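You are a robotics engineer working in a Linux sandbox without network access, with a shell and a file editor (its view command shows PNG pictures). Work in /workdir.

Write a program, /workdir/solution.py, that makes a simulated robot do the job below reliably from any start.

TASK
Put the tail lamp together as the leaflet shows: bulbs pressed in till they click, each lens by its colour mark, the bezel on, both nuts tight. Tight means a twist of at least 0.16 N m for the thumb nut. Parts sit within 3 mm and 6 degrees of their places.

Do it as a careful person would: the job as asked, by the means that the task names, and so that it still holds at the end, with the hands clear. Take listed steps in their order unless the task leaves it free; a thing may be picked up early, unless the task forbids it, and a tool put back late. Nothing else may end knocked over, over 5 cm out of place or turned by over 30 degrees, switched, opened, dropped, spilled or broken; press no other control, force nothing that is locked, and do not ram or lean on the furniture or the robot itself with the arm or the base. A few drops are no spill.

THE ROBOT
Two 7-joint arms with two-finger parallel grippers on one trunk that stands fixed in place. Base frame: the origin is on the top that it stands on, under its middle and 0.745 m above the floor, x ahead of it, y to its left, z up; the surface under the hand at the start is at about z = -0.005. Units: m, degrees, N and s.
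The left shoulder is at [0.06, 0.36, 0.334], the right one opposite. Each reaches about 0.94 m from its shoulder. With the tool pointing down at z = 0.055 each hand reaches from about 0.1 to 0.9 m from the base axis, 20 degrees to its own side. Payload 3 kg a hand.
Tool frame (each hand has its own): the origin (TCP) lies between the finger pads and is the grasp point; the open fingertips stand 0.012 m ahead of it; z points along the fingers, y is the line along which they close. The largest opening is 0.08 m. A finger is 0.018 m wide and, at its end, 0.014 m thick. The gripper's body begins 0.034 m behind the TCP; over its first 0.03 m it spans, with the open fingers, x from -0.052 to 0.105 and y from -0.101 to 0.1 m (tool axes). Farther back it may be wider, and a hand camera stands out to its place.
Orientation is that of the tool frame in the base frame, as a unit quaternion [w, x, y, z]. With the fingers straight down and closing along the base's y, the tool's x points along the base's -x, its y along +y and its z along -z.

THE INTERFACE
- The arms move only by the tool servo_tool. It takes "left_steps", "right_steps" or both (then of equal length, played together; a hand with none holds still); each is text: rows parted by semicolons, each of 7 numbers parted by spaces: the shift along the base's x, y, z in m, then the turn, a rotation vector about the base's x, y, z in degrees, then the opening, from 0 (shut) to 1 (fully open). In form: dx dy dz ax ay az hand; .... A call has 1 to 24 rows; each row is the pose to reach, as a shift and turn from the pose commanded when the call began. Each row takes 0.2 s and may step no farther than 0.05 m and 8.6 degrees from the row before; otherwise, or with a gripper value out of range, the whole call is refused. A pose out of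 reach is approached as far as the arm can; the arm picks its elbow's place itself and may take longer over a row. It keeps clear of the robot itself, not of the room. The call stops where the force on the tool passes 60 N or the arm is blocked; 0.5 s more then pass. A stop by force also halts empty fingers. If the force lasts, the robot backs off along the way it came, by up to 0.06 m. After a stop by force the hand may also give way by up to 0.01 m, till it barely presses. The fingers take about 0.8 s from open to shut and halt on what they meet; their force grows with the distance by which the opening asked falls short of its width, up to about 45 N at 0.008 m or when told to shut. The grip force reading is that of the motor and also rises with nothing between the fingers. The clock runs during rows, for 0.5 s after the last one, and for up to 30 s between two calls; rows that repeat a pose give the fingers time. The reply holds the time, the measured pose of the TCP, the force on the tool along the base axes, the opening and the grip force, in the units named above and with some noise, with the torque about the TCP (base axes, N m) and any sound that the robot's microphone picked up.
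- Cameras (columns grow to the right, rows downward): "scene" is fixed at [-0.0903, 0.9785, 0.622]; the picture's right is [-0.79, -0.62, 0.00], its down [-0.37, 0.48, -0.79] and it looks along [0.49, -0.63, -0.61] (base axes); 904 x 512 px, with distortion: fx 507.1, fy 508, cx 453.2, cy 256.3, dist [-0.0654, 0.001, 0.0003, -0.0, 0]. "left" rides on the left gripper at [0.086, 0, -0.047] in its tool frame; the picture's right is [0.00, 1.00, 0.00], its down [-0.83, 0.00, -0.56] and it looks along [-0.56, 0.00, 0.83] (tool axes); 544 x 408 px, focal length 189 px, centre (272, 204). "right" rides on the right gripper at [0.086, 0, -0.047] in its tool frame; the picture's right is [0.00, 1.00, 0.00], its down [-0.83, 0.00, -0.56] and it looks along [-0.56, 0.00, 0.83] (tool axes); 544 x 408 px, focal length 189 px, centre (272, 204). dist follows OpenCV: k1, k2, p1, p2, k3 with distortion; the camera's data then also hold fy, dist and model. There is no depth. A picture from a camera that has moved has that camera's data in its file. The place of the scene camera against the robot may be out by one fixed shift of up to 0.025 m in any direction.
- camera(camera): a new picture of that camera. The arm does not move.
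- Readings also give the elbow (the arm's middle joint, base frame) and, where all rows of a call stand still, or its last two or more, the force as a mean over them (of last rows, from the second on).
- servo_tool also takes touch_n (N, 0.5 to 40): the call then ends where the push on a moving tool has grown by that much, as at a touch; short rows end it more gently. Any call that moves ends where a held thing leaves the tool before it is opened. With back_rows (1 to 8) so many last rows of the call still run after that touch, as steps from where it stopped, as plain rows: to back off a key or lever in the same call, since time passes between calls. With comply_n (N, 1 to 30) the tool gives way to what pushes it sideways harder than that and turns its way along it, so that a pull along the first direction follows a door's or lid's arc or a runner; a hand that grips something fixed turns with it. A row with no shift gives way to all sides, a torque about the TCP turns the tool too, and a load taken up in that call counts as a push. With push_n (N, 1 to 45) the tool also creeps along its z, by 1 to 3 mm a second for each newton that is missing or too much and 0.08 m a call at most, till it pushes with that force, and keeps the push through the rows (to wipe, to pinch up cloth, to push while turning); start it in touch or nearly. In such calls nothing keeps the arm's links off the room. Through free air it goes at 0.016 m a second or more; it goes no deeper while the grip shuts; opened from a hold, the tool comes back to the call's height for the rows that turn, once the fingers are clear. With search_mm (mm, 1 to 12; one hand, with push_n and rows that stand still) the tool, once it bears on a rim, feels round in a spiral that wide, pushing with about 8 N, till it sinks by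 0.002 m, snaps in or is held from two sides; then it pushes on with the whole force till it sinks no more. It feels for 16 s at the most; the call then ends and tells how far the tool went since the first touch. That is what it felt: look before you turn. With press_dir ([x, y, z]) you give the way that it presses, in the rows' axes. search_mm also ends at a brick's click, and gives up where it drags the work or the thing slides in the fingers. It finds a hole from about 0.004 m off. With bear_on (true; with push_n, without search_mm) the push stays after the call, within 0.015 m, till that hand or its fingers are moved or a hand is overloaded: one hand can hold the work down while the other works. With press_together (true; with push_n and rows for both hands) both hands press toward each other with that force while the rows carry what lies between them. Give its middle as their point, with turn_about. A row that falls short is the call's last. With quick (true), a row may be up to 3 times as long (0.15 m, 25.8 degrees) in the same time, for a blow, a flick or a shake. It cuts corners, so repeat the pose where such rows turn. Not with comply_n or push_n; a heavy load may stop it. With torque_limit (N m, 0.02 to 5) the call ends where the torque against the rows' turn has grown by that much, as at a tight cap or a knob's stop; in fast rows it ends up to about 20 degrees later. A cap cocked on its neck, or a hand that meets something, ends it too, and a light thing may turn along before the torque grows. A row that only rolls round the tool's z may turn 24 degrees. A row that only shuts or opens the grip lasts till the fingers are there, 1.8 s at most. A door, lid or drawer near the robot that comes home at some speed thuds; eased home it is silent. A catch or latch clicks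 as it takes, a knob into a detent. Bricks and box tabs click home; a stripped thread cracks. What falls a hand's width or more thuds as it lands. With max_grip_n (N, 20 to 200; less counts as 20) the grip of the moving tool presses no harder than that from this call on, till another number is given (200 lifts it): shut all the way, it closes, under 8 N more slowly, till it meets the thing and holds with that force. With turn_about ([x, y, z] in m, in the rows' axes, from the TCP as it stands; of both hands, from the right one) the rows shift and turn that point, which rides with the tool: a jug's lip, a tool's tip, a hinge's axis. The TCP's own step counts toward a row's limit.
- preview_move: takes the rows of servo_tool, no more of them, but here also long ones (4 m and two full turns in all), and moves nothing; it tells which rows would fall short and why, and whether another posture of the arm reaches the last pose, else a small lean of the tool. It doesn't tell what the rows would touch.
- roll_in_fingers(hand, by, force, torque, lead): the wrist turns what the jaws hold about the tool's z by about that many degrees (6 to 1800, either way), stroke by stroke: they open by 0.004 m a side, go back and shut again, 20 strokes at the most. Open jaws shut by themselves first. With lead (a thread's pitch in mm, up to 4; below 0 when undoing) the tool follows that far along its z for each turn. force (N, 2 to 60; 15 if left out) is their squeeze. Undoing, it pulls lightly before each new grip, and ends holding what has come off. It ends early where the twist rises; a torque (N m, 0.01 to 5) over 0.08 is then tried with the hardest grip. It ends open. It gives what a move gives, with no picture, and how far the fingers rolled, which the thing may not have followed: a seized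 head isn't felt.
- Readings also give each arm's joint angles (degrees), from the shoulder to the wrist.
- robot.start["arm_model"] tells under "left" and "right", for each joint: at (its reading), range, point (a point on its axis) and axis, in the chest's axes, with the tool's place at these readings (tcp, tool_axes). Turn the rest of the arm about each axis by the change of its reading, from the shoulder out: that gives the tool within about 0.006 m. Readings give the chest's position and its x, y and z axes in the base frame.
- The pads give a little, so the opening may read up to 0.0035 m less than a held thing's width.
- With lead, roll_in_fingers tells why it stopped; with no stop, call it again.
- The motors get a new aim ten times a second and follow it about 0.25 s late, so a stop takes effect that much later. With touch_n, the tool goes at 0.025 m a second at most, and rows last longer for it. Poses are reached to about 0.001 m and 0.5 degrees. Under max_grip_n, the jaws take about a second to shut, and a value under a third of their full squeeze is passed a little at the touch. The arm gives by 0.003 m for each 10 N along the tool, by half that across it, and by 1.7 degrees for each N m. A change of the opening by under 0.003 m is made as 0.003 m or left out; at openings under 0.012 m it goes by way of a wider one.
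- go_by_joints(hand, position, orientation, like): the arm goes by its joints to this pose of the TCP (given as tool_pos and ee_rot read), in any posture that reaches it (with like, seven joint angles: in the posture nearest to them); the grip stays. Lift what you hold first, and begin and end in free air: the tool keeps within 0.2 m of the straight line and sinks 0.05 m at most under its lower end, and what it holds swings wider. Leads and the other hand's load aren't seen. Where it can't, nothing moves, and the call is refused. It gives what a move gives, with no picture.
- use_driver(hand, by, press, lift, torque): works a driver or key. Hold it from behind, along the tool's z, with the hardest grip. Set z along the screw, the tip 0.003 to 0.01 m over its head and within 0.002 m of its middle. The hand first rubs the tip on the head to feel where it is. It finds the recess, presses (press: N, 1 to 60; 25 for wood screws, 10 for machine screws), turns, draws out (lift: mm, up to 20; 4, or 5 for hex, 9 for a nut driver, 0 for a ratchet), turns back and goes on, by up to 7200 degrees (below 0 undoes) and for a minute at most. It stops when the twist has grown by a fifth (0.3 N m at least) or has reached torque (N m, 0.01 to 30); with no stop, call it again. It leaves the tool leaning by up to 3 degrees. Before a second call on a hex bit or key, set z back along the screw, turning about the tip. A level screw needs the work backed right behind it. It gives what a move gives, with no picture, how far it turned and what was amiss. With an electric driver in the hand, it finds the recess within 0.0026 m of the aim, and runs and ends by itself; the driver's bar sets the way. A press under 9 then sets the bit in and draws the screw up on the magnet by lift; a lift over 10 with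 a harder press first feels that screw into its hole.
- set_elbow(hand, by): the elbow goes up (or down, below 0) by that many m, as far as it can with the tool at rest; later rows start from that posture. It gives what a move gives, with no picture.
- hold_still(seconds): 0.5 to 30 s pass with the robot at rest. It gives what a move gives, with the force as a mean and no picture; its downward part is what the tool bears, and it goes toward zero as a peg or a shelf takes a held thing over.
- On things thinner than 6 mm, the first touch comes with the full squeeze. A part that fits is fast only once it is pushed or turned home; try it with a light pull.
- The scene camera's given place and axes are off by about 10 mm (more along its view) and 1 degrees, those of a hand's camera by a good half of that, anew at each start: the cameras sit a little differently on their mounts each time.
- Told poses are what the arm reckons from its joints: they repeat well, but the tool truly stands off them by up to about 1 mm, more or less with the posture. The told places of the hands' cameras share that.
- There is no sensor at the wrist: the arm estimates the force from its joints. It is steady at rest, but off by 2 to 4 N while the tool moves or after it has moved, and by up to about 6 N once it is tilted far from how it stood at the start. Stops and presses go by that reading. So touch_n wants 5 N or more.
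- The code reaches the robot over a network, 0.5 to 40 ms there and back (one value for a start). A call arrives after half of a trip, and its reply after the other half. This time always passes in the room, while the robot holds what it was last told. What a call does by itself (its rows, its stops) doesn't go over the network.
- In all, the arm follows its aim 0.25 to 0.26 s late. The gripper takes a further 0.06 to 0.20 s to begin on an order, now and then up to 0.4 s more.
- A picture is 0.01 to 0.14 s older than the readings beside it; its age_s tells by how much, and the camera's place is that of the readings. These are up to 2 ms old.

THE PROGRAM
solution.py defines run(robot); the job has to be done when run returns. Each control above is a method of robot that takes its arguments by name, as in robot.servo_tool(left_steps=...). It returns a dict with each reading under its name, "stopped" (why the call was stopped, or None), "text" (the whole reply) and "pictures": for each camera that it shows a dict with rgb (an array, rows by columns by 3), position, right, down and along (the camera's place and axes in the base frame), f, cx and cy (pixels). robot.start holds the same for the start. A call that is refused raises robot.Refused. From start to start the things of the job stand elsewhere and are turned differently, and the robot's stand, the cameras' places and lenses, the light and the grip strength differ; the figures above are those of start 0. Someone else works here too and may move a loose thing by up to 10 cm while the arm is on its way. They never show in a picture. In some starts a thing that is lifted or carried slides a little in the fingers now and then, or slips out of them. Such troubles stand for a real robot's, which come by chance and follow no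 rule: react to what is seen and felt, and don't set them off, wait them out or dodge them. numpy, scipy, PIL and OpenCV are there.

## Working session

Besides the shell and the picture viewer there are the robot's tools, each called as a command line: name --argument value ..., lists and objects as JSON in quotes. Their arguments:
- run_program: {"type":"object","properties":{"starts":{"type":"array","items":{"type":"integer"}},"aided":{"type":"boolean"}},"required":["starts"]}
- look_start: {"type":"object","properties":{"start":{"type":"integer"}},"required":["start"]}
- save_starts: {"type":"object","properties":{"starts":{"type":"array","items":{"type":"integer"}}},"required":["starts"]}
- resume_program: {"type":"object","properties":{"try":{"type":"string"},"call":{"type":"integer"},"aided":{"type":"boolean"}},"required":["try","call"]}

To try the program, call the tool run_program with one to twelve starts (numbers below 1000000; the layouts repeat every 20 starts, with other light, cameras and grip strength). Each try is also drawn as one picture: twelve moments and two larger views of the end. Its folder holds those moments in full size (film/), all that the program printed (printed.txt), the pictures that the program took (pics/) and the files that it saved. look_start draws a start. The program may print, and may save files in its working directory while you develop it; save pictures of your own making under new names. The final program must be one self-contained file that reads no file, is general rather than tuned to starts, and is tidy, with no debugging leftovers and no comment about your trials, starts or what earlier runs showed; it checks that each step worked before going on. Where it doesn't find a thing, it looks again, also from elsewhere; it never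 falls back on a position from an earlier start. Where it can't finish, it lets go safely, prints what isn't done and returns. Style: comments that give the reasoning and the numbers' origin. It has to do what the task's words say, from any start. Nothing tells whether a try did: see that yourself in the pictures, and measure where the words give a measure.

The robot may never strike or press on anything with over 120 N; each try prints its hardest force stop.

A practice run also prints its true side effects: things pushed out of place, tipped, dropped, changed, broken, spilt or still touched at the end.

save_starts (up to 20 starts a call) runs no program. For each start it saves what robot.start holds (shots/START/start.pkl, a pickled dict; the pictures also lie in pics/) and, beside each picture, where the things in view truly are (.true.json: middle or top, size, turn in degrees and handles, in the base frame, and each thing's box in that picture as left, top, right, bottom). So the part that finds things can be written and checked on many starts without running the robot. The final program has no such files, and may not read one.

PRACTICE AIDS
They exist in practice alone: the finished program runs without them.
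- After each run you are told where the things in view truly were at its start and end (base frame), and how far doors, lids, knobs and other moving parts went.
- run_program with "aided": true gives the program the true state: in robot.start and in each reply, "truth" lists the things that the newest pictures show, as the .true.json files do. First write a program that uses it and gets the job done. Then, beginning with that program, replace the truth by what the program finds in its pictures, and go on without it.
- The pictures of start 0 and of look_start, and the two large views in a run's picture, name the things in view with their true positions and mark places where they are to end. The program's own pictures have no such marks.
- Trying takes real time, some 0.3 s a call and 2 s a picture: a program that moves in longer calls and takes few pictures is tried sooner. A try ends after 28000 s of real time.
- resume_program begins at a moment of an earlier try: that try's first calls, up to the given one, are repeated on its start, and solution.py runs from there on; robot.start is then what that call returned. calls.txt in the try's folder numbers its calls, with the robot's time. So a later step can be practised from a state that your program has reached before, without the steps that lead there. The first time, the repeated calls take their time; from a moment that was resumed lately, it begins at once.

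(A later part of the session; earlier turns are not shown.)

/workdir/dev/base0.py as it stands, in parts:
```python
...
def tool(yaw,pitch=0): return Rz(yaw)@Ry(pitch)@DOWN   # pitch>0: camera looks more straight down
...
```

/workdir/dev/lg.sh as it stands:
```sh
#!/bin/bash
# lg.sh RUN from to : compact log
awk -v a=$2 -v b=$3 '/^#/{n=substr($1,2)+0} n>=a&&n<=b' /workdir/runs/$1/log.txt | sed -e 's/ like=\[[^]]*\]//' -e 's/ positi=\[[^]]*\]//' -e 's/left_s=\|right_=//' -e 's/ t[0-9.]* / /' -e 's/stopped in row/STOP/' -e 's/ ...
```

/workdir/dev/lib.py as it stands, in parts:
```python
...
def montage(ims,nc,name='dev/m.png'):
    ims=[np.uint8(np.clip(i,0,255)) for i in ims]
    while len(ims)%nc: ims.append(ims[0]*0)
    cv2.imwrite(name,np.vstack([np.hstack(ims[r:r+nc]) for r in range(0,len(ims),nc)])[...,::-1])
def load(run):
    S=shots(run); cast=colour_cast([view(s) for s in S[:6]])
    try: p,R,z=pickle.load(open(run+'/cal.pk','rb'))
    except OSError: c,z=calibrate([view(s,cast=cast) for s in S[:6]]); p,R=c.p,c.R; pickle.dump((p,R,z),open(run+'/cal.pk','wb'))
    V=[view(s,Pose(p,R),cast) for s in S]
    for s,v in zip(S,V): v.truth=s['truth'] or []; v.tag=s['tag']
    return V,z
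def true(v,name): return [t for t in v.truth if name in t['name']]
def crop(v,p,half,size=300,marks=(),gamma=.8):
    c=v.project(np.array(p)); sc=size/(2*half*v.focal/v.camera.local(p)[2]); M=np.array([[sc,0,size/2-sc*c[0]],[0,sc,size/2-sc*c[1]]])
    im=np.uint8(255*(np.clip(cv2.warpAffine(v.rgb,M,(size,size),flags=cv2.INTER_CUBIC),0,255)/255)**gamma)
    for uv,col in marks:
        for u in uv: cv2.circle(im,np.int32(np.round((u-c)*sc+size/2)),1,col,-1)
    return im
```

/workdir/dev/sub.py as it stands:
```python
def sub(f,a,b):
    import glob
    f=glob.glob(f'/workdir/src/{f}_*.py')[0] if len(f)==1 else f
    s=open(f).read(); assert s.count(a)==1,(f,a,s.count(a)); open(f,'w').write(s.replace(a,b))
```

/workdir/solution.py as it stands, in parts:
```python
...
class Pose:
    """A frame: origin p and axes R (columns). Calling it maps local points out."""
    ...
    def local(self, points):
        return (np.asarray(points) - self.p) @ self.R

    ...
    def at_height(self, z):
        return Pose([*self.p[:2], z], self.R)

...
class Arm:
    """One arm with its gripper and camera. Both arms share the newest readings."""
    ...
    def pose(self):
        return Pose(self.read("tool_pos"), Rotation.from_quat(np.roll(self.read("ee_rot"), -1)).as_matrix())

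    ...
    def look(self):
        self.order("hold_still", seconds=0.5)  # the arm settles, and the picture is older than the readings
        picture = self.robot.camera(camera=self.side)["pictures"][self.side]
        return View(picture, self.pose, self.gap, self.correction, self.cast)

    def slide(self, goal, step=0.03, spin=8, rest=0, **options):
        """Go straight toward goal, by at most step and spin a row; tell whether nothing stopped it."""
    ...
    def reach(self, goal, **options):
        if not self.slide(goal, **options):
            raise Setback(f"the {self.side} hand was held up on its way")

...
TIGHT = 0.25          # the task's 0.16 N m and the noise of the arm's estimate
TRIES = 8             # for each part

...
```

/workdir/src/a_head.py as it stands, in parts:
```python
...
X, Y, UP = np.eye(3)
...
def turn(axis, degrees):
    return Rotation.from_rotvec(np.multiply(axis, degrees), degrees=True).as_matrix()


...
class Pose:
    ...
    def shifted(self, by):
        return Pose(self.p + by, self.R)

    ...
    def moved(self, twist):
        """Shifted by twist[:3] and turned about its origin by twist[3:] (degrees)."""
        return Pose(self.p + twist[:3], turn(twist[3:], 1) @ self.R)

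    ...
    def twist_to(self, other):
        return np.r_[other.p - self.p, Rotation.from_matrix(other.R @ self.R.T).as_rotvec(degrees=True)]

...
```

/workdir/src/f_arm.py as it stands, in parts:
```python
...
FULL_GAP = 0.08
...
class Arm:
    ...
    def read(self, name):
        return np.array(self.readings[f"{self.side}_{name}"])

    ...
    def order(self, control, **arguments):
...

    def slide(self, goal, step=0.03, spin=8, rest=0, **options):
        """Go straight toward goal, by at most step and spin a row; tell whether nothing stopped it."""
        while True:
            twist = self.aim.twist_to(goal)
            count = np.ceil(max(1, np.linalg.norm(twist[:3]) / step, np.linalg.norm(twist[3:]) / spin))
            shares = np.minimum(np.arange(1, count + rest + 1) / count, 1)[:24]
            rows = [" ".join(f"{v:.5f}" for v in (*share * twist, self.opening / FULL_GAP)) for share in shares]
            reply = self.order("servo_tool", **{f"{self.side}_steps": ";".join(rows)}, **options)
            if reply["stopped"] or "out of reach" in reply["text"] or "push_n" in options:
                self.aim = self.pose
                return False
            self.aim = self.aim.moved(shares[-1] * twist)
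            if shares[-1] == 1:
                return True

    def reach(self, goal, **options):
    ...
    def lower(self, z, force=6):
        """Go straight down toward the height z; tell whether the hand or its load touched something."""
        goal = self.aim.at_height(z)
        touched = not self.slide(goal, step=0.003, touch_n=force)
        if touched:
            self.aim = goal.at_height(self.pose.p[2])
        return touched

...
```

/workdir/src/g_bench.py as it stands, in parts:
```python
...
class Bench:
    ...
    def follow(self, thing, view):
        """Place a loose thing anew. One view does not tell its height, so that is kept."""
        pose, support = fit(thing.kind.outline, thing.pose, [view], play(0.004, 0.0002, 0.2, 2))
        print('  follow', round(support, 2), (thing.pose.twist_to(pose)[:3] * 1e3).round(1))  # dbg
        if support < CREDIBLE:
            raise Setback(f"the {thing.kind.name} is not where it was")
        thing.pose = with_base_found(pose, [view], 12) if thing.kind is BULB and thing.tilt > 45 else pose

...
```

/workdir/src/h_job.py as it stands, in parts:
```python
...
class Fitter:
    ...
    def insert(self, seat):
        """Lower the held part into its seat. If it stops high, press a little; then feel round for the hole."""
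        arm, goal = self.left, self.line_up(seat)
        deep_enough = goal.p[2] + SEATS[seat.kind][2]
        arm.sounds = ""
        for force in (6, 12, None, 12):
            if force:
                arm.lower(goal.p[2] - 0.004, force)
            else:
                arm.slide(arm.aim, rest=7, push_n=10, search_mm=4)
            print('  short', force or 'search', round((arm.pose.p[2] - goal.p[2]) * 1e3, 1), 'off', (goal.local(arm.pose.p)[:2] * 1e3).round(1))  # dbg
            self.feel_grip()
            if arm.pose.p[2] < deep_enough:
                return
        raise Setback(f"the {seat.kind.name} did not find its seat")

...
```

```bash
cd /workdir && python dev/sm.py '025*' | cut -c1-260; python dev/sm.py '024*' | grep -E "bulb|---" | cut -c1-200
```

```text
--- 025_start10
bulb: g6.5 r0.35 g0.5M r0.33 !#64 the bulb had to be moved into the open.
bulb: F3/3.3 g6.2 r0.31 h85 h84 h84 s2.4 click1.3 F83/1.0
bulb: g-2.5M r0.34 !#163 the bulb had to be moved into the open.
bulb: F8/2.7 g6.2 r0.32 h90 h83 h88 s2.3 click31.4 F75/1.0
bulb: g-2.6M r0.38 !#261 the bulb had to be moved into the open.
bulb: F7/2.7 g6.1 r0.32 h76 h80 h89 s2.6 click-0.1 F82/1.3
orang: g6.6 r0.38 [#353 LEFT TOOL] !#358 the orange lens has slipped out of the fingers.
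orang: F0/6.2 g6.6 r0.40 h75 h63 s0.4 F79/0.9
red: g6.6 r0.46 h74 h72 s0.9 F68/1.0
white: g6.6 r0.42 h69 h72 s1.4 F60/1.5
bezel: g5.1 r0.53 h82 h82 s22.0 s1.5 F80/0.5
thumb: g6.6 r0.58 h75[0.7, -0.1, 9.5, -0.1, -0.0] h76[1.0, -0.2, 9.5, -0.4, -0.0] s12.1 s12.0 SEARCH[6.8, 2.0, -0.2]
Not fitted: 2 thumb nut.
--- 025_start4
bulb: g5.9 r0.23 h90 h73 h88 s0.8 click1.1 F92/1.3
bulb: g-2.7M r0.30 !#123 the bulb had to be moved into the open.
bulb: F5/1.1 g6.6 r0.36 h95 h77 h71 s1.4 click-0.5 F90/1.3
bulb: g4.9 r0.28 h73[-2.8, 0.1, 8.4, 55.9, -4.4] h82 h82 s11.5 s1.2 click0.2 F86/1.4
orang: g6.6 r0.33 h70 h70 s0.1 F84/0.8
red: g6.5 r0.39 h66 h68 s-0.5 F84/0.5
white: g6.6 r0.36 h68 h66 s1.2 F76/0.4
bezel: g5.0 r0.58 h82 h82 s0.6 F74/0.5
thumb: g6.6 r0.64 h81 h85 s6.3
Not fitted: 2 thumb nut.
--- 025_start6
bulb: g4.9 r0.23 h84 h74 h88 s0.8 click-0.7 F88/1.1
bulb: g4.5 r0.28 h82 h84 h77 s10.7 s0.3 click-0.5 F89/1.3
bulb: fo0.29 !#165 the bulb is not where it was.
bulb: F3/1.8 g1.0M r0.19 !#229 the bulb had to be moved into the open.
bulb: F4/4.3 g6.2 r0.38 h82 h86 h92 s10.8 s-0.0 click-2.5 F82/1.4
orang: g6.6 r0.30 h78 h75 s-0.1 F71/0.6
red: g6.6 r0.35 h64 h63 s-0.3 F79/0.5
white: g6.6 r0.33 h63 h60 s0.7 F72/0.5
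bezel: g4.0 r0.60 h80 h77 s0.7 F74/0.3
thumb: g6.6 r0.21 h76 h78 s11.6 s11.5 SEARCH[6.5, 4.2, 0.1]
Not fitted: 2 thumb nut.
--- 025_start7
bulb: g-0.7M r0.37 !#42 the bulb had to be moved into the open.
bulb: F0/6.7 g6.6 r0.32 h97 h87 h78 s1.3 click33.2 F81/1.2
bulb: g-2.7M r0.34 !#140 the bulb had to be moved into the open.
bulb: F3/4.1 g6.6 r0.32 h93 h91 h93 s2.2 click38.1 F84/1.2
bulb: g-3.2M r0.24 !#246 the bulb had to be moved into the open.
bulb: F5/1.8 g6.2 r0.32 h90 h89 h89 s11.1 s2.0 click36.3 F79/1.2
orang: g6.6 r0.39 h76 h78 s-1.0 F90/0.5
red: g6.6 r0.44 h75 h69 s-0.1 F82/0.5
white: g6.6 r0.42 h70 h68 s-0.7 F88/0.5
bezel: g4.8 r0.61 h85 h83 s28.6 s28.1 SEARCH[19.3, 0.7, 0.3] s19.2 !#481 the bezel did not find its seat.
bezel: h35[-0.2, 1.4, 8.7, -0.1, -0.4] h30[0.4, 1.8, 8.7, 0.2, -0.5] s27.9 s27.8 SEARCH[-1.3, 0.0, 1.4] F78/0.4
thumb: g6.6 r0.30 h81 h81 s6.7
Not fitted: 2 thumb nut.
--- 025_start8
bulb: g6.6 r0.23 g5.9 r0.28 h81 h87 h89 s2.2 click22.5 F85/1.0
bulb: g4.6 r0.38 h93[-0.3, 0.1, 4.9, 53.9, -15.3] h82[-0.8, 0.0, 3.4, 0.9, -8.4] h81[-1.1, 0.1, 3.5, 0.3, -8.8] s2.7 click25.6 F84/0.9
bulb: g4.0 r0.38 h65[-0.3, -0.0, 4.1, 54.2, -14.0] h83 h85 s2.4 click20.7 F83/1.0
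orang: g6.6 r0.35 h78 h81 s1.2 F77/0.2
red: g6.6 r0.46 h71 h75 s-0.1 F77/0.2
white: g6.6 r0.41 h77 h73 s0.1 F70/0.6
bezel: g3.8 r0.47 h81 h85 s0.4 F78/0.6
thumb: g6.6 r0.53 h76 h80 s11.8 s11.8 SEARCH[6.6, 2.0, -1.0]
Not fitted: 2 thumb nut.
--- 025_start9
bulb: g6.4 r0.29 g6.4 r0.32 h90 h84 s0.4 click1.0 F81/1.0
bulb: g-0.6M r0.30 !#106 the bulb had to be moved into the open.
bulb: F0/4.4 g6.3 r0.32 h85 h88 h79 s1.2 click-0.3 F77/0.9
bulb: g-2.0M r0.36 !#221 the bulb had to be moved into the open.
bulb: F12/2.8 g6.4 r0.32 h81 h86 h91 s0.6 click0.4 F78/1.2
orang: fo0.17 !#312 the orange lens is not where it was.
orang: F0/5.4 g6.6 r0.32 h75 h73 s0.4 F82/0.7
red: g6.5 r0.42 h80 h77 s0.0 F77/0.4
white: g6.6 r0.37 h72 h65 s0.2 F84/0.9
bezel: g5.4 r0.47 h91 h89 s28.9 s28.9 SEARCH[28.2, 0.2, 0.0] s28.2 !#505 the bezel did not find its seat.
bezel: h22[1.1, 1.2, 7.7, 0.3, -0.2] h26[0.9, 1.1, 7.7, 0.1, -0.1] s31.1 s29.5 SEARCH[16.8, -0.1, 0.8] s16.6 !#553 the bezel did not find its seat.
bezel: F6/3.2 g4.4 r0.47 h90 h91 s1.0 F80/0.4
thumb: g6.6 r0.54 h70 h73 s10.7 s6.6
Not fitted: 2 thumb nut.
--- 024_start0
bulb: g6.5 r0.27 g4.4 r0.37 h86 h85 h94 s2.3 click11.1 F84/1.0
bulb: g3.3 r0.40 h95 h89 h87 s11.2 s1.9 click9.4 F86/0.9
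bulb: g1.3 r0.27 !#202 the fingers met something beside the bulb.
bulb: F10/0.7 g3.2 r0.27 !#250 the fingers met something beside the bulb.
bulb: F10/1.8 g2.5 r0.27 !#298 the fingers met something beside the bulb.
bulb: F7/2.7 g2.9 r0.27 h86[0.2, 0.2, 4.0, 55.1, 9.4] h86 h88 s2.4 click15.1 F91/1.0
--- 024_start1
bulb: g6.6 r0.21 g5.3 r0.33 h94 h84 h88 s2.9 click39.7 F76/0.9
bulb: g2.8 r0.42 h88[-4.6, -0.0, 4.6, 55.9, -1.6] h87[-0.7, 0.2, 2.3, -0.9, -7.6] h88[-0.5, 0.0, 1.9, -1.0, -8.5] s2.7 click35.5 F86/1.0
bulb: g0.8M r0.27 !#233 the bulb had to be moved into the open.
bulb: F4/3.0 g6.2 r0.32 h96 h82 h87 s2.1 click24.1 F88/1.0
--- 024_start2
bulb: g6.5 r0.28 g2.0 r0.29 h80[-0.9, -0.1, 4.8, 54.4, 13.5] h85 h91 s2.1 click27.7 F93/1.1
bulb: g-3.7M r0.23 !#141 the bulb had to be moved into the open.
bulb: F4/2.5 g6.6 r0.32 h95 h77 h90 s11.5 s2.0 click23.7 F83/0.9
bulb: g-3.8M r0.34 !#254 the bulb had to be moved into the open.
bulb: F4/4.3 g6.1 r0.32 h97 h79 h90 s2.4 click35.3 F85/1.1
--- 024_start3
bulb: g6.5 r0.25 h82 h84 h91 s2.3 click0.1 F86/1.2
bulb: g3.6 r0.29 h74[-0.2, 0.3, 3.6, 55.4, 9.5] h82 h95 s2.2 click16.5 F79/1.3
bulb: g0.3M r0.21 !#200 the bulb had to be moved into the open.
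bulb: F5/2.3 g6.3 r0.33 h87 h84 h89 s0.8 click0.8 F92/1.5
```

```bash
cd /workdir && cat > dev/pr.py <<'E'
import sys,glob,re,numpy as np
# press sequences
for d in sorted(sum([glob.glob('/workdir/runs/'+a) for a in sys.argv[1:]],[])):
    seq=[]
    for l in open(d+'/log.txt'):
        m=re.match(r'#(\d+) .*servo l left_s=\d+x\[0 0 -[\d.]+ 0 0 0 0\].*-> \[(.*?)\] F\[(.*?)\].* g0.0/.* q\[(.*?)\]',l)
        if m: seq.append((int(m[1]),np.array(m[2].split(),float),np.array(m[3].split(),float),m[4],'passed' in l))
        elif l.startswith('  click') and seq:
            if len(seq)>2:
                p0,f0=seq[0][1:3]
                print(d.split('/')[-1],seq[0][0],'q',seq[0][3],'SPIKE' if seq[-1][4] else '')
                print('   ',' | '.join('%.1f %.1f %.1f F%.0f %.0f %.0f'%(*((p-p0)*1e3),*(f-f0*[1,1,0])) for _,p,f,_,_ in seq[-4:]))
            seq=[]
E
python dev/pr.py '02[345]*'
```

```text
Traceback (most recent call last):
  File "/workdir/dev/pr.py", line 5, in <module>
    for l in open(d+'/log.txt'):
             ~~~~^^^^^^^^^^^^^^
FileNotFoundError: [Errno 2] No such file or directory: '/workdir/runs/023_start3/log.txt'
```

```bash
cd /workdir && python dev/pr.py '02[45]*'; python - <<'E'
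import re
for l in open('/workdir/runs/025_start10/calls.txt'):
    if re.match(r'\s*(135|332)\b',l): print(l[:600])
E
```

```text
024_start0 110 q -19 17 40 153 142 -18 -12 
    0.0 0.0 0.0 F0 0 1 | 0.1 -0.1 -0.1 F-0 0 7 | 0.1 -0.6 -1.0 F-1 0 11
024_start0 180 q -12 21 40 146 142 -21 -5 
    0.0 0.0 0.0 F0 0 -0 | -0.1 -0.1 -0.1 F1 1 5 | -0.1 -0.3 -1.2 F1 1 9
024_start0 385 q 31 5 -3 167 2 8 -42 
    0.0 0.0 0.0 F0 0 6 | 0.2 -0.2 0.1 F-1 1 6 | 0.3 -0.1 -0.1 F-2 1 12 | -0.1 0.0 -0.9 F-3 -1 15
024_start1 126 q -16 20 39 149 140 -20 -10 
    0.6 0.1 -0.4 F-1 -0 22 | 0.7 0.1 -0.5 F-2 0 29 | 0.8 0.1 -0.6 F-2 0 36 | 0.2 0.2 -1.4 F-3 -0 40
024_start1 199 q -23 16 35 153 145 -16 -25 
    0.3 0.0 -0.1 F-1 -0 16 | 0.5 0.0 -0.2 F-1 0 24 | 0.6 0.1 -0.4 F-2 0 31 | 0.2 -0.3 -1.2 F-3 2 36
024_start1 313 q -42 15 45 158 135 -16 -24 
    0.0 0.0 0.0 F0 0 2 | 0.1 -0.1 -0.1 F-0 0 10 | 0.3 -0.1 -0.2 F-0 -0 20 | 0.4 -0.1 -1.3 F-0 -1 24
024_start2 101 q 34 5 -5 166 3 9 -40 
    0.5 0.0 -0.2 F-1 0 12 | 0.6 0.0 -0.3 F-2 1 18 | 1.3 -0.6 -0.3 F-2 1 21 | 0.4 -0.1 -1.1 F-5 2 28
024_start2 223 q 52 21 -39 145 -143 -22 -87 
    0.2 -0.1 -0.1 F-0 0 6 | 0.1 0.2 -0.2 F1 -1 13 | 0.1 0.2 -0.3 F0 -0 19 | 0.4 0.0 -1.6 F0 0 24
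024_start2 333 q -17 17 40 152 143 -18 -9 
    0.5 0.0 -0.1 F-1 -0 16 | 0.4 -0.1 -0.2 F-0 1 23 | 0.5 -0.1 -0.1 F-1 -0 30 | 0.5 0.1 -1.2 F-1 -1 35
024_start3 170 q -15 22 41 145 141 -23 -21 
    0.0 0.0 0.0 F0 0 1 | 0.2 0.0 -0.1 F-0 -0 7 | 0.5 0.2 -0.2 F-1 -0 14 | 0.4 0.2 -1.2 F-2 -0 16
025_start10 128 q 2 5 0 168 0 6 -75 SPIKE
    1.1 0.4 -0.3 F-3 -1 24 | 1.5 0.4 -0.4 F-4 -0 30 | 2.2 -0.1 -0.6 F-3 0 35 | 2.9 -0.3 -0.9 F-1 -1 1
025_start10 227 q 11 7 1 165 -1 8 -65 
    0.3 0.0 -0.2 F-1 0 17 | 0.5 0.0 -0.2 F-3 1 23 | 1.1 0.1 -0.5 F-3 2 28 | 0.6 -0.2 -1.5 F-7 1 31
025_start10 325 q 14 10 5 160 -4 10 -56 SPIKE
    0.4 -0.4 -0.4 F-3 2 24 | 0.7 -0.5 -0.5 F-4 2 30 | 2.0 -1.3 -0.8 F-3 1 34 | 1.9 -1.1 -0.8 F2 -1 -0
025_start7 106 q 37 11 2 156 -3 14 28 
    0.6 -0.6 -0.3 F-3 4 21 | 1.1 -0.7 -0.2 F-4 2 26 | 1.0 -1.3 -0.6 F-4 4 31 | 1.7 -1.4 -1.4 F-4 3 33
025_start7 204 q 41 6 2 164 -2 10 31 
    1.3 -0.7 -0.2 F-3 4 22 | 1.3 -1.4 -0.5 F-2 4 27 | 2.1 -1.7 -0.5 F-2 2 30 | 1.2 -1.0 -1.2 F-4 9 38
025_start7 327 q 77 22 -37 144 -144 -22 -6 
    0.1 -0.7 -0.4 F-1 2 19 | 0.0 -0.7 -0.4 F-1 2 26 | 0.1 -1.0 -0.6 F-1 2 32 | -0.4 -0.4 -1.2 F-1 4 36
025_start8 125 q -17 23 39 144 140 -22 -4 
    0.4 0.6 0.0 F-0 -0 6 | 0.4 0.7 -0.2 F-1 -1 13 | 0.6 0.8 -0.3 F-1 -1 19 | 0.3 0.5 -1.3 F-0 -3 22
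025_start8 196 q -22 18 35 150 144 -18 -16 
    0.1 0.0 0.0 F-0 0 8 | 0.3 0.0 -0.1 F-1 0 15 | 0.3 -0.3 -0.3 F-1 1 21 | -0.1 0.2 -1.1 F-2 2 26
025_start8 267 q -37 16 41 156 138 -16 -18 
    0.0 0.0 0.0 F0 0 0 | 0.2 0.1 -0.1 F-0 -0 8 | 0.4 0.3 -0.3 F-1 -0 16 | 0.2 0.2 -1.1 F-2 -0 21
135 205.1 s servo_tool

332 504.5 s servo_tool
```

```bash
cd /workdir && dev/lg.sh 025_start7 466 513 200 | grep -v -E "go_by|sight" ; cat dev/tr.py dev/lib.py
```

```text
#466 l 7x[0 0 -0.0188 0 0 0 0.82] touch_=6 -> [0.3082 -0.195 0.0167] F[1.1 2.3 0.5] Tz-0.12 g0.0658/0.1 q[65 40 1 112 -2 28 -118]  
#467 l 1x[0 0 0 0 0 0 0] max_gr=30 -> [0.3082 -0.195 0.0167] F[0.5 3.4 2.3] Tz-0.13 g0.0583/31.9 q[65 40 1 112 -2 28 -118]  
#468 l 5x[0 0 0.098 0 0 0 0] -> [0.308 -0.1951 0.1147] F[0.2 0.5 -2.0] Tz-0.01 g0.0583/31.8 q[65 28 1 114 -1 38 -118]  
#469 l 10x[-0.1113 0.2491 0.01 0 0 -0 0] -> [0.1964 0.0547 0.1247] F[1.4 1.0 -2.2] Tz-0.1 g0.0583/31.2 q[62 -9 5 168 2 21 -120]  
#471 l 1x[0.0097 -0.0092 -0.01 -0.14 -0.25 0 0] -> [0.3115 0.1186 0.1148] F[0.9 2.7 0.3] Tz-0.04 g0.0583/31.5 q[43 -5 1 166 0 20 29]  
#473 shot 65
  held 0.85 [-0.4  0.2  5.6] [-0.2 -0. ]
    truth chrome bezel [0.312, 0.12, 0.109] err [-0.1 -1.2  0.1] tilt 0 0.2 yaw 166.0 165.7
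  body 0.88 [-0.6 -0.1 -0.2 -0.   0.1 -0. ]
    truth lamp body [0.311, 0.12, 0.015] err [ 0.2 -1.2 -0.4] tilt 0 0.3 yaw 166.0 165.8
#474 l 5x[-0.0008 -0.0003 -0.0408 0.05 0.08 0.02 0] -> [0.3108 0.1192 0.0742] F[2.0 0.7 0.0] Tz0.02 g0.0583/31.4 q[42 4 1 165 0 11 30]  
#476 shot 66
  held 0.83 [-0.6  0.1  5.9] [-0.1 -0. ]
    truth chrome bezel [0.311, 0.12, 0.068] err [ 0.4 -0.7  0.4] tilt 0 0.1 yaw 166.0 165.7
  body 0.93 [-0.   0.2 -0.1  0.   0.  -0. ]
    truth lamp body [0.311, 0.12, 0.015] err [ 0.2 -1.  -0.5] tilt 0 0.2 yaw 166.0 165.8
#477 l 1x[-0.0001 0.0003 0.0002 0.02 0.05 -0.07 0] -> [0.3107 0.1193 0.0743] F[2.1 0.7 -0.1] Tz0.01 g0.0583/31.2 q[42 4 1 165 0 11 30]  
#478 l 18x[0 0 -0.054 0 0 0 0] touch_=6 -> [0.3111 0.1193 0.053] F[1.5 2.3 1.6] Tz-0.05 g0.0583/32.3 q[42 10 1 164 -1 7 30] STOP 9 changed  
  short 6 28.6 off [-0.5  0.4]
#479 l 11x[0 0 -0.0326 0 0 0 0] touch_=12 -> [0.3112 0.1192 0.0525] F[1.9 2.6 0.0] Tz-0.13 g0.0583/32.0 q[42 10 1 164 -1 7 30] STOP 3 changed  
  short 12 28.1 off [-0.6  0.4]
#480 l 8x[0 0 0 0 0 0 0] push_n=10 search=4 -> [0.3099 0.1195 0.0437] F[3.1 0.2 -0.5] Tz-0.15 g0.0583/31.8 q[43 12 1 164 -2 5 30] STOP 8 (left hand): it sank and bears again, or is the left tool went 
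  short search 19.3 off [0.7 0.3]
#481 l 8x[0 0 -0.0232 0 0 0 0] touch_=12 -> [0.3099 0.1196 0.0436] F[2.4 1.0 -0.6] Tz-0.17 g0.0583/31.9 q[43 12 1 164 -1 5 30] STOP 3 changed  
  short 12 19.2 off [0.7 0.4]
Setback: the bezel did not find its seat.
#482 l 4x[0 0 0.0714 0 0 0 0] -> [0.3096 0.1194 0.1147] F[1.7 1.9 -3.1] Tz-0.16 g0.0583/31.2 q[42 -5 2 166 1 20 29]  
#483 l 1x[-0.0085 0.0082 0.01 -0 -0 -0 0] -> [0.3017 0.1274 0.1246] F[2.1 2.2 -1.3] Tz-0.15 g0.0583/32.1 q[42 -9 2 168 1 21 29]  
#486 shot 67
#489 shot 68
#492 shot 69
#495 shot 70
#498 shot 71
#501 shot 72
== bezel
#502 l 6x[0.0073 0.011 -0.125 -0.01 -0.14 -44.31 0] -> [0.3102 0.1192 0.1149] F[0.1 0.8 0.5] Tz-0.08 g0.0583/31.7 q[46 -5 -2 166 -1 19 31]  
#504 shot 73
  held 0.35 [-0.2  1.4  8.7] [-0.1 -0.4]
    truth chrome bezel [0.31, 0.12, 0.11] err [ 0.6  0.6 -3.8] tilt 9 0.6 yaw 166.0 166.1
  body 0.87 [ 0.1 -0.3  0.2 -0.   0.   0. ]
    truth lamp body [0.311, 0.12, 0.015] err [ 0.2 -1.1 -0.6] tilt 0 0.3 yaw 166.0 165.9
#505 l 4x[0.0001 -0.0016 -0.0379 -0.37 0.13 -0.13 0] -> [0.3106 0.1183 0.0774] F[1.1 1.2 0.7] Tz-0.06 g0.0583/31.9 q[46 4 -2 165 3 11 28]  
#507 shot 74
  held 0.3 [0.4 1.8 8.7] [ 0.2 -0.5]
    truth chrome bezel [0.311, 0.119, 0.073] err [-0.5  1.1 -4.1] tilt 9 0.3 yaw 166.0 166.1
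  body 0.89 [-0.4  0.2  0.3  0.   0.1 -0.1]
    truth lamp body [0.311, 0.12, 0.015] err [-0.2 -0.9 -0.3] tilt 0 0.2 yaw 166.0 165.8
#508 l 1x[0.0002 -0.0003 0.0003 0.02 0.31 -0.08 0] -> [0.3114 0.1174 0.0769] F[0.9 1.8 0.0] Tz-0.08 g0.0583/32.0 q[46 4 -2 164 2 12 28]  
#509 l 18x[0 0 -0.054 0 0 0 0] touch_=6 -> [0.3109 0.1179 0.0553] F[1.0 1.1 1.5] Tz-0.13 g0.0583/31.7 q[46 9 -1 164 3 7 27] STOP 9 changed  
  short 6 27.9 off [0.1 0.4]
#510 l 11x[0 0 -0.0319 0 0 0 0] touch_=12 -> [0.3109 0.1179 0.0552] F[-0.6 1.9 4.6] Tz-0.2 g0.0583/32.0 q[46 9 -1 164 4 8 26] STOP 3 changed  
  short 12 27.8 off [0.1 0.4]
#511 l 8x[0 0 0 0 0 0 0] push_n=10 search=4 -> [0.3111 0.1187 0.0261] F[1.0 0.8 0.0] Tz-0.05 g0.0583/32.0 q[43 16 2 163 6 0 24] STOP 8 passed i the left tool went since the first touch: [0.0002, 0.000
  short search -1.3 off [0.  1.4]
#512 l 1x[0 0 0 0 0 0 0.85] max_gr=200 -> [0.3111 0.1186 0.0253] F[0.7 1.2 0.7] Tz-0.01 g0.0684/0.1 q[43 16 2 162 6 0 24] STOP 1 passed i stops so far: 2, the hardest at 79 N
#513 l 5x[0 0 0.0897 0 0 0 0.85] -> [0.311 0.1195 0.1148] F[1.1 1.5 -2.1] Tz-0.19 g0.0684/0.2 q[45 -5 -1 166 1 18 28]  stops so far: 2, the hardest at 79 N
exec(open('dev/lib.py').read())
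for r in sorted(glob.glob('runs/'+sys.argv[1])):
    S=shots(r); last=None; print(r[5:],end=': ')
    for i,s in enumerate(S):
        for t in s['truth'] or []:
            if sys.argv[2] in t['name']:
                now=np.r_[np.array(t['centre'])*1e3,t['yaw']]
                if last is None or abs(now-last).max()>float(sys.argv[3]): last=now; print(s['tag'],np.int32(now.round()).tolist(),end=' ')
    print()
import glob,pickle,sys,time,json
for _f in sorted(glob.glob('/workdir/src/[a-z]_*.py')): exec(compile(open(_f).read(),_f,'exec'))
np.set_printoptions(suppress=True,precision=3,linewidth=200)
def shots(run):
    out=[]; f=open(run+'/shots.pk','rb')
    while True:
        try: s=pickle.load(f)
        except Exception: return out
        s['rgb']=cv2.imdecode(s['rgb'],1); out.append(s)
def view(s,corr=Pose(),cast=1): return View(s,Pose(*s['pose']),s['gap'],corr,cast)
def montage(ims,nc,name='dev/m.png'):
    ims=[np.uint8(np.clip(i,0,255)) for i in ims]
    while len(ims)%nc: ims.append(ims[0]*0)
    cv2.imwrite(name,np.vstack([np.hstack(ims[r:r+nc]) for r in range(0,len(ims),nc)])[...,::-1])
def load(run):
    S=shots(run); cast=colour_cast([view(s) for s in S[:6]])
    try: p,R,z=pickle.load(open(run+'/cal.pk','rb'))
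    except OSError: c,z=calibrate([view(s,cast=cast) for s in S[:6]]); p,R=c.p,c.R; pickle.dump((p,R,z),open(run+'/cal.pk','wb'))
    V=[view(s,Pose(p,R),cast) for s in S]
    for s,v in zip(S,V): v.truth=s['truth'] or []; v.tag=s['tag']
    return V,z
def true(v,name): return [t for t in v.truth if name in t['name']]
def crop(v,p,half,size=300,marks=(),gamma=.8):
    c=v.project(np.array(p)); sc=size/(2*half*v.focal/v.camera.local(p)[2]); M=np.array([[sc,0,size/2-sc*c[0]],[0,sc,size/2-sc*c[1]]])
    im=np.uint8(255*(np.clip(cv2.warpAffine(v.rgb,M,(size,size),flags=cv2.INTER_CUBIC),0,255)/255)**gamma)
    for uv,col in marks:
        for u in uv: cv2.circle(im,np.int32(np.round((u-c)*sc+size/2)),1,col,-1)
    return im
```

```bash
cd /workdir && cat > dev/x.py <<'E'
exec(open('dev/lib.py').read())
ims=[]
for run,idx in (('runs/025_start7',(66,73,74)),('runs/025_start9',None)):
    V,z=load(run)
    if idx is None:
        idx=[i for i,v in enumerate(V) if 495<int(v.tag[1:])<550 and v.tool.p[2]<.13][1:4]
    for i in idx:
        v=V[i]; b=true(v,'lamp body')[0]
        print(run,i,v.tag,[(t['name'][:6],t['centre'],t['tilt']) for t in v.truth if any(k in t['name'] for k in('lens','bezel','body'))])
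        ims.append(crop(v,np.array(b['centre'])+[0,0,.03],.07,500))
montage(ims,3)
E
python dev/x.py; dev/lg.sh 025_start9 497 506 200 | grep -v -E "go_by|sight"
```

```text
runs/025_start7 66 #476 [('lamp b', [0.311, 0.12, 0.015], 0), ('orange', [0.365, 0.106, 0.035], 0), ('red le', [0.311, 0.12, 0.035], 0), ('white ', [0.257, 0.134, 0.035], 0), ('chrome', [0.311, 0.12, 0.068], 0)]
runs/025_start7 73 #504 [('lamp b', [0.311, 0.12, 0.015], 0), ('orange', [0.365, 0.107, 0.035], 0), ('red le', [0.311, 0.12, 0.035], 0), ('white ', [0.256, 0.134, 0.035], 0), ('chrome', [0.31, 0.12, 0.11], 9)]
runs/025_start7 74 #507 [('lamp b', [0.311, 0.12, 0.015], 0), ('orange', [0.365, 0.107, 0.035], 0), ('red le', [0.311, 0.12, 0.035], 0), ('white ', [0.256, 0.134, 0.035], 0), ('chrome', [0.311, 0.119, 0.073], 9)]
runs/025_start9 67 #500 [('lamp b', [0.302, 0.222, 0.015], 0), ('orange', [0.265, 0.18, 0.036], 0), ('red le', [0.301, 0.222, 0.036], 0), ('white ', [0.339, 0.264, 0.036], 0), ('chrome', [0.302, 0.222, 0.07], 0)]
runs/025_start9 74 #545 [('lamp b', [0.301, 0.221, 0.015], 0), ('orange', [0.264, 0.179, 0.036], 0), ('red le', [0.301, 0.221, 0.036], 0), ('white ', [0.338, 0.263, 0.036], 0), ('chrome', [0.301, 0.221, 0.105], 10)]
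runs/025_start9 75 #548 [('lamp b', [0.301, 0.221, 0.015], 0), ('orange', [0.264, 0.179, 0.036], 0), ('red le', [0.301, 0.221, 0.036], 0), ('white ', [0.338, 0.263, 0.036], 0), ('chrome', [0.302, 0.221, 0.071], 10)]
#497 shot 66
  held 0.91 [ 0.8 -0.1  6.3] [ 0.2 -0.1]
    truth chrome bezel [0.301, 0.222, 0.104] err [ 0.4 -0.3  0.5] tilt 0 0.3 yaw -131.0 -131.3
  body 0.83 [-0.1 -0.5  0.2 -0.1 -0.  -0.1]
    truth lamp body [0.302, 0.222, 0.015] err [-0.3 -0.4  0.4] tilt 0 0.2 yaw 49.0 48.4
#498 l 4x[0.0001 -0 -0.0351 -0.03 0.08 -0.12 0] -> [0.3022 0.2224 0.0757] F[-1.5 0.6 -0.5] Tz0.04 g0.0585/28.8 q[-4 18 42 149 145 -21 -62]  
#500 shot 67
  held 0.89 [0.3 0.1 6.1] [ 0.2 -0. ]
    truth chrome bezel [0.302, 0.222, 0.07] err [ 0.   0.1 -0.2] tilt 0 0.1 yaw -132.0 -131.8
  body 0.82 [ 0.4  0.7 -0.5  0.   0.   0. ]
    truth lamp body [0.302, 0.222, 0.015] err [ 0.2  0.3 -0. ] tilt 0 0.3 yaw 49.0 48.5
#501 l 1x[0.0003 0.0002 -0.0008 0.03 0.1 0.1 0] -> [0.3021 0.222 0.0748] F[-1.4 -0.8 -0.1] Tz0.06 g0.0585/28.8 q[-3 18 42 149 145 -21 -62]  
#502 l 18x[0 0 -0.054 0 0 0 0] touch_=6 -> [0.3024 0.2232 0.0539] F[0.6 0.1 0.0] Tz0.06 g0.0585/28.8 q[4 20 36 149 139 -18 -55] STOP 9 changed  
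  short 6 28.9 off [-0.4  0.5]
#503 l 11x[0 0 -0.0329 0 0 0 0] touch_=12 -> [0.3024 0.2232 0.0539] F[0.8 -0.9 0.2] Tz-0.08 g0.0585/28.8 q[4 20 36 149 139 -18 -55] STOP 3 changed  
  short 12 28.9 off [-0.4  0.5]
#504 l 8x[0 0 0 0 0 0 0] push_n=10 search=4 -> [0.3024 0.2225 0.0532] F[0.5 -0.9 1.2] Tz0.09 g0.0585/28.4 q[3 21 37 149 139 -18 -54] STOP 8 (left hand): it sank and bears again, or is the left tool we
  short search 28.2 off [0.2 0. ]
#505 l 11x[0 0 -0.0322 0 0 0 0] touch_=12 -> [0.3024 0.2225 0.0532] F[0.7 -0.8 0.5] Tz0.06 g0.0585/28.5 q[3 21 37 149 139 -18 -54] STOP 3 changed  
  short 12 28.2 off [0.2 0. ]
Setback: the bezel did not find its seat.
#506 l 3x[0 0 0.0577 0 0 0 0] -> [0.3021 0.2228 0.111] F[-1.2 0.9 -0.9] Tz0.01 g0.0585/28.3 q[-19 14 55 148 154 -27 -72]  
```

View /workdir/dev/m.png

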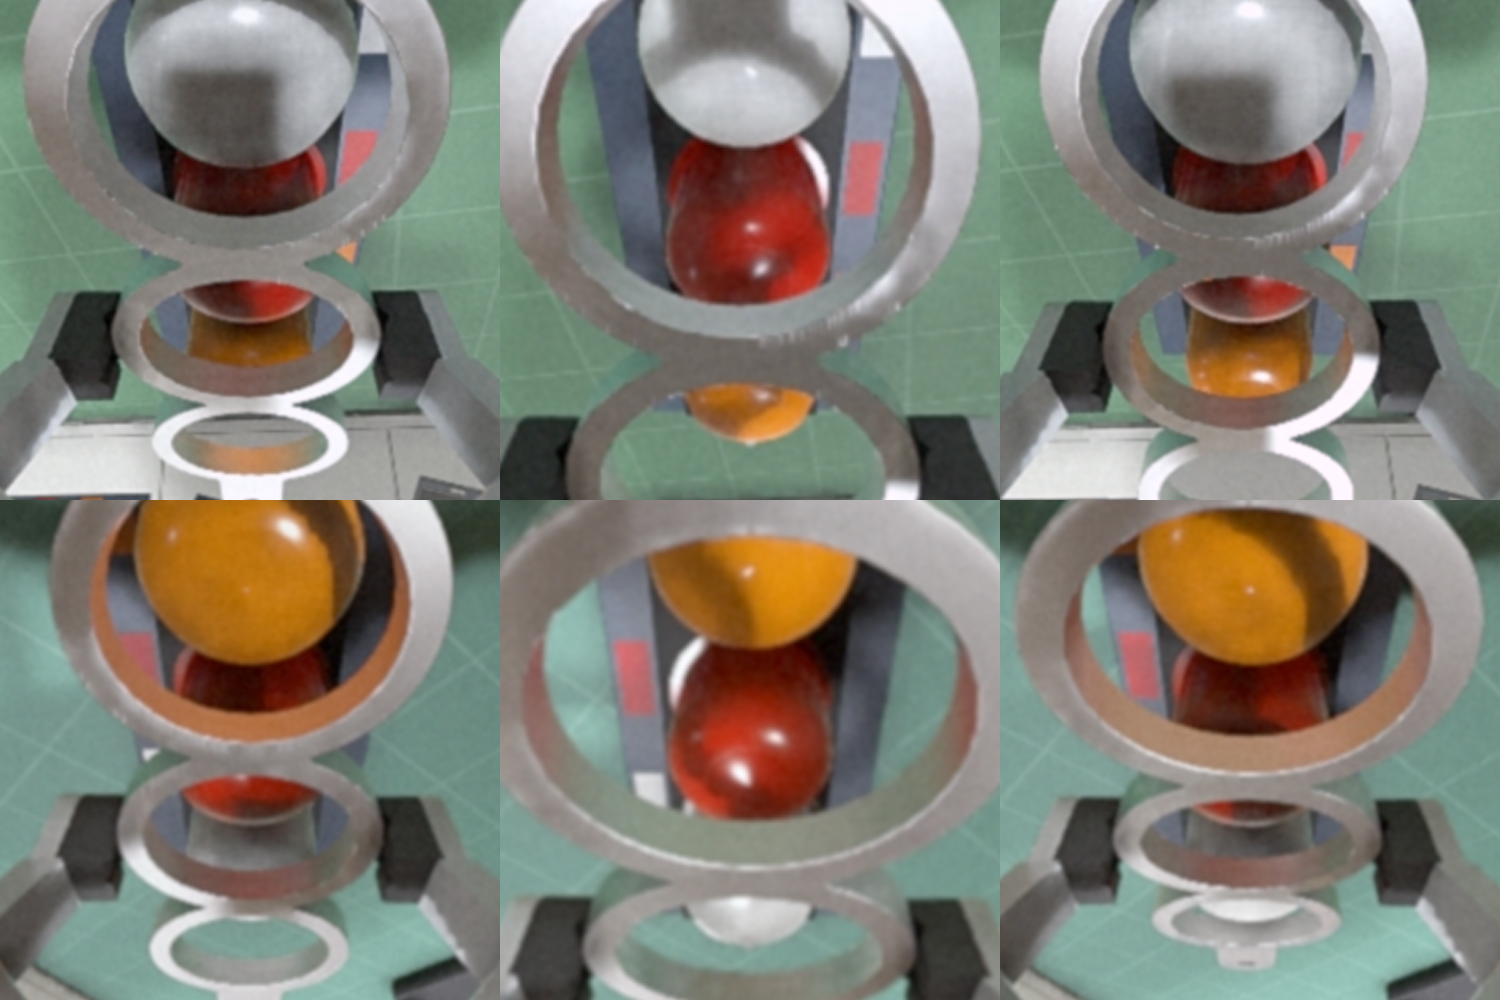

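```bash
cd /workdir && cat > dev/names.py <<'E'
import ast,builtins,sys,symtable
src=open(sys.argv[1]).read(); top=symtable.symtable(src,'s','exec')
known={s.get_name() for s in top.get_symbols() if s.is_assigned() or s.is_imported() or s.is_namespace()}|set(dir(builtins))
used=set()
def walk(t):
    for s in t.get_symbols():
        if s.is_referenced() and (s.is_global() or t is top):
            used.add(s.get_name())
            if s.get_name() not in known: print('UNDEFINED',s.get_name(),'in',t.get_name())
    for c in t.get_children(): walk(c)
walk(top)
tree=ast.parse(src)
attrs={n.attr for n in ast.walk(tree) if isinstance(n,ast.Attribute) and isinstance(n.ctx,ast.Load)}
if len(sys.argv)>2:
    print('unused',known-used-set(dir(builtins)),[f.name for c in ast.walk(tree) if isinstance(c,ast.ClassDef) for f in c.body if isinstance(f,ast.FunctionDef) and f.name not in attrs and not f.name.startswith('__')])
E
cat > dev/build.sh <<'E'
#!/bin/bash
# dev build: sources + hooks
cd /workdir; cat src/*.py dev/hook.py $@ > solution.py; python dev/names.py solution.py
E
python - <<'E'
exec(open('dev/sub.py').read())
sub('h',"TRIES = 8 ","STROKE = 48           # half a stroke on a nut; any wider, the fingers would sweep the lens\nTRIES = 8 ")
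E
cat > dev/t1.py <<'E'
def _run(robot):
    arm=Arm(robot,'left',dict(robot.start)); arm.opening=0
    top=arm.pose; z0=0.0244
    for dx,dy in ((0,5),(0,3),(0,2),(0,1.5),(0,-5),(0,-3),(0,-2),(0,-1.5),(0,1),(0,-1)):
        arm.reach(top*Pose([dx/1e3,dy/1e3,0]))
        arm.reach(arm.aim.at_height(z0+.047))
        t=not arm.slide(arm.aim.at_height(z0+.025),step=.001,touch_n=5)
        print('  probe',dx,dy,t,round((arm.pose.p[2]-z0)*1e3,1),(top.local(arm.pose.p)[:2]*1e3).round(1))
        arm.reach(top); arm.look(); print('  probe',[(t['name'][:6],t['centre'],t['tilt']) for t in TRUTH['now'] if any(k in t['name'] for k in('lens','bezel','body'))])
E
dev/build.sh dev/t1.py
```

```text
UNDEFINED self in top
```

resume_program --try "runs/025_start7" --call 477 --aided true

```text
start 7: the program ran to its end; ended at 756 s after 60 calls; force stops 0; side effects: lamp bezel is still touched; picture: runs/026_start7/film.png
truly, at the start (base frame, m): lamp body middle [0.311, 0.12, 0.015], turned 166.0 degrees; orange lens middle [0.45, 0.356, 0.023], turned -96.0 degrees; red lens middle [0.467, 0.525, 0.023], turned -96.0 degrees; white lens middle [0.468, 0.44, 0.023], turned -96.0 degrees; chrome bezel middle [0.308, -0.194, 0.011], turned -4.0 degrees; pearl bulb middle [0.351, 0.531, 0.011], turned -61.0 degrees; pearl bulb middle [0.405, 0.489, 0.011], turned -71.0 degrees; pearl bulb middle [0.294, 0.408, 0.011], turned -119.0 degrees; thumb nut middle [0.354, 0.353, 0.009], turned -96.0 degrees; black parts tray middle [0.418, 0.445, 0.003], turned -96.0 degrees; tail lamp leaflet middle [0.616, 0.037, 0.128], turned -101.0 degrees
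truly, at the end (base frame, m): lamp body middle [0.311, 0.12, 0.015], turned 166.0 degrees; orange lens middle [0.365, 0.106, 0.035], turned -60.0 degrees; red lens middle [0.311, 0.12, 0.035], turned -90.0 degrees; white lens middle [0.256, 0.134, 0.035], turned 95.0 degrees; chrome bezel middle [0.31, 0.12, 0.068], turned 166.0 degrees; thumb nut middle [0.354, 0.353, 0.009], turned -96.0 degrees; tail lamp leaflet middle [0.616, 0.037, 0.128], turned -101.0 degrees; red t-shirt middle [0.296, -0.461, 0.024], its own corners (two of the hem, then the upper outer ends) [[0.317, -0.474, 0.001], [0.289, -0.457, 0.052], [0.196, -0.45, 0.001], [0.392, -0.467, 0.001]], the middle of its top edge [0.214, -0.366, 0.003], 23% lying open; black parts tray middle [0.306, -0.223, 0.003], turned -94.0 degrees; black parts tray middle [0.419, 0.445, 0.003], turned -96.0 degrees; shallow basket middle [0.299, -0.448, 0.021], turned -6.0 degrees
calls 60 shots 10 cpu 0
```

```bash
cd /workdir && grep probe runs/026_start7/log.txt; grep -n "^self\|[^ ]self" solution.py | grep -v "^[0-9]*: " | head
```

```text
  probe 0 5 True 36.7 [-0.6  3.4]
  probe [('lamp b', [0.311, 0.12, 0.015], 0), ('orange', [0.365, 0.107, 0.035], 0), ('red le', [0.311, 0.12, 0.035], 0), ('white ', [0.257, 0.134, 0.035], 0), ('chrome', [0.311, 0.122, 0.068], 0)]
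  probe 0 3 True 35.9 [0.  2.9]
  probe [('lamp b', [0.311, 0.12, 0.015], 0), ('orange', [0.365, 0.107, 0.035], 0), ('red le', [0.311, 0.12, 0.035], 0), ('white ', [0.257, 0.134, 0.035], 0), ('chrome', [0.311, 0.122, 0.069], 0)]
  probe 0 2 True 34.7 [0.  2.5]
  probe [('lamp b', [0.311, 0.12, 0.015], 0), ('orange', [0.365, 0.107, 0.035], 0), ('red le', [0.311, 0.12, 0.035], 0), ('white ', [0.257, 0.134, 0.035], 0), ('chrome', [0.311, 0.121, 0.069], 0)]
  probe 0 1.5 True 33.8 [0.1 1.5]
  probe [('lamp b', [0.311, 0.12, 0.015], 0), ('orange', [0.365, 0.107, 0.035], 0), ('red le', [0.311, 0.12, 0.035], 0), ('white ', [0.257, 0.134, 0.035], 0), ('chrome', [0.311, 0.121, 0.068], 0)]
  probe 0 -5 True 36.6 [-0.  -3.6]
  probe [('lamp b', [0.311, 0.12, 0.015], 0), ('orange', [0.365, 0.106, 0.035], 0), ('red le', [0.311, 0.12, 0.035], 0), ('white ', [0.256, 0.133, 0.035], 0), ('chrome', [0.31, 0.12, 0.068], 0)]
  probe 0 -3 True 35.0 [ 0.3 -2.9]
  probe [('lamp b', [0.311, 0.12, 0.015], 0), ('orange', [0.365, 0.106, 0.035], 0), ('red le', [0.311, 0.12, 0.035], 0), ('white ', [0.256, 0.133, 0.035], 0), ('chrome', [0.31, 0.12, 0.068], 0)]
  probe 0 -2 True 33.2 [-0.5 -2.1]
  probe [('lamp b', [0.311, 0.12, 0.015], 0), ('orange', [0.365, 0.106, 0.035], 0), ('red le', [0.311, 0.12, 0.035], 0), ('white ', [0.256, 0.133, 0.035], 0), ('chrome', [0.31, 0.12, 0.069], 0)]
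  probe 0 -1.5 True 32.3 [ 0.1 -1.4]
  probe [('lamp b', [0.311, 0.12, 0.015], 0), ('orange', [0.365, 0.106, 0.035], 0), ('red le', [0.311, 0.12, 0.035], 0), ('white ', [0.256, 0.133, 0.035], 0), ('chrome', [0.31, 0.12, 0.068], 0)]
  probe 0 1 False 24.8 [0.5 0.4]
  probe [('lamp b', [0.311, 0.12, 0.015], 0), ('orange', [0.365, 0.107, 0.035], 0), ('red le', [0.311, 0.12, 0.035], 0), ('white ', [0.256, 0.134, 0.035], 0), ('chrome', [0.31, 0.12, 0.068], 1)]
  probe 0 -1 True 32.1 [-0.3 -1.3]
  probe [('lamp b', [0.311, 0.12, 0.015], 0), ('orange', [0.365, 0.106, 0.035], 0), ('red le', [0.311, 0.12, 0.035], 0), ('white ', [0.256, 0.134, 0.035], 0), ('chrome', [0.31, 0.12, 0.068], 0)]
```

```bash
cd /workdir && python - <<'E'
exec(open('dev/sub.py').read())
sub('f','''    def slide(self, goal, step=0.03, spin=8, rest=0, **options):
        """Go straight toward goal, by at most step and spin a row; tell whether nothing stopped it."""
        while True:
            twist = self.aim.twist_to(goal)
            count = np.ceil(max(1, np.linalg.norm(twist[:3]) / step, np.linalg.norm(twist[3:]) / spin))
            shares = np.minimum(np.arange(1, count + rest + 1) / count, 1)[:24]
            rows = [" ".join(f"{v:.5f}" for v in (*share * twist, self.opening / FULL_GAP)) for share in shares]
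            reply = self.order("servo_tool", **{f"{self.side}_steps": ";".join(rows)}, **options)
            if reply["stopped"] or "out of reach" in reply["text"] or "push_n" in options:
                self.aim = self.pose
                return False
            self.aim = self.aim.moved(shares[-1] * twist)
            if shares[-1] == 1:
                return True
''','''    def follow(self, path, **options):
        """Go through these poses, one a row; tell whether nothing stopped it."""
        for start in range(0, len(path), 24):
            leg = path[start:start + 24]
            rows = [" ".join(f"{v:.5f}" for v in (*self.aim.twist_to(pose), self.opening / FULL_GAP)) for pose in leg]
            reply = self.order("servo_tool", **{f"{self.side}_steps": ";".join(rows)}, **options)
            if reply["stopped"] or "out of reach" in reply["text"] or "push_n" in options:
                self.aim = self.pose
                return False
            self.aim = leg[-1]
        return True

    def slide(self, goal, step=0.03, spin=8, **options):
        """Go straight toward goal, by at most step and spin a row."""
        twist = self.aim.twist_to(goal)
        count = np.ceil(max(1, np.linalg.norm(twist[:3]) / step, np.linalg.norm(twist[3:]) / spin))
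        return self.follow([self.aim.moved(twist * row / count) for row in np.arange(1, count + 1)], **options)
''')
sub('h','arm.slide(arm.aim, rest=7, push_n=10, search_mm=4)','arm.follow([arm.aim] * 8, push_n=10, search_mm=4)')
E
sed -i 's/and (s.is_global() or t is top)/and s.get_name()!="self" and (s.is_global() or t is top)/' dev/names.py
cat > dev/t1.py <<'E'
def _run(robot):
    arm=Arm(robot,'left',dict(robot.start)); arm.opening=0
    top=arm.pose; z0=top.p[2]-.05
    rng=np.random.default_rng(1)
    for k in range(10):
        dx,dy,yaw=rng.normal(size=3)*[.7,.7,.3]*(k>0)
        arm.reach(top*Pose([dx/1e3,dy/1e3,0],turn(UP,yaw)))
        a=arm.aim; arm.reach(a.at_height(z0+.039))
        path=[a.at_height(z).shifted(turn(UP,60*i)@X*.0018) for i,z in enumerate(np.arange(z0+.039,z0+.014,-.0003))]+[a.at_height(z0+.013)]
        t=not arm.follow(path,touch_n=8)
        h=arm.pose.p[2]
        if not t: arm.lower(z0-.003)
        print('  probe',np.round([dx,dy,yaw],1),t,round((h-z0)*1e3,1),round((arm.pose.p[2]-z0)*1e3,1),(top.local(arm.pose.p)[:2]*1e3).round(1))
        arm.reach(arm.aim.at_height(top.p[2]),step=.005); arm.look(); print('  probe',[(t['name'][:6],t['centre'],t['tilt']) for t in TRUTH['now'] if any(k in t['name'] for k in('lens','bezel','body'))])
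E
dev/build.sh dev/t1.py
```

```text
(no output)
```

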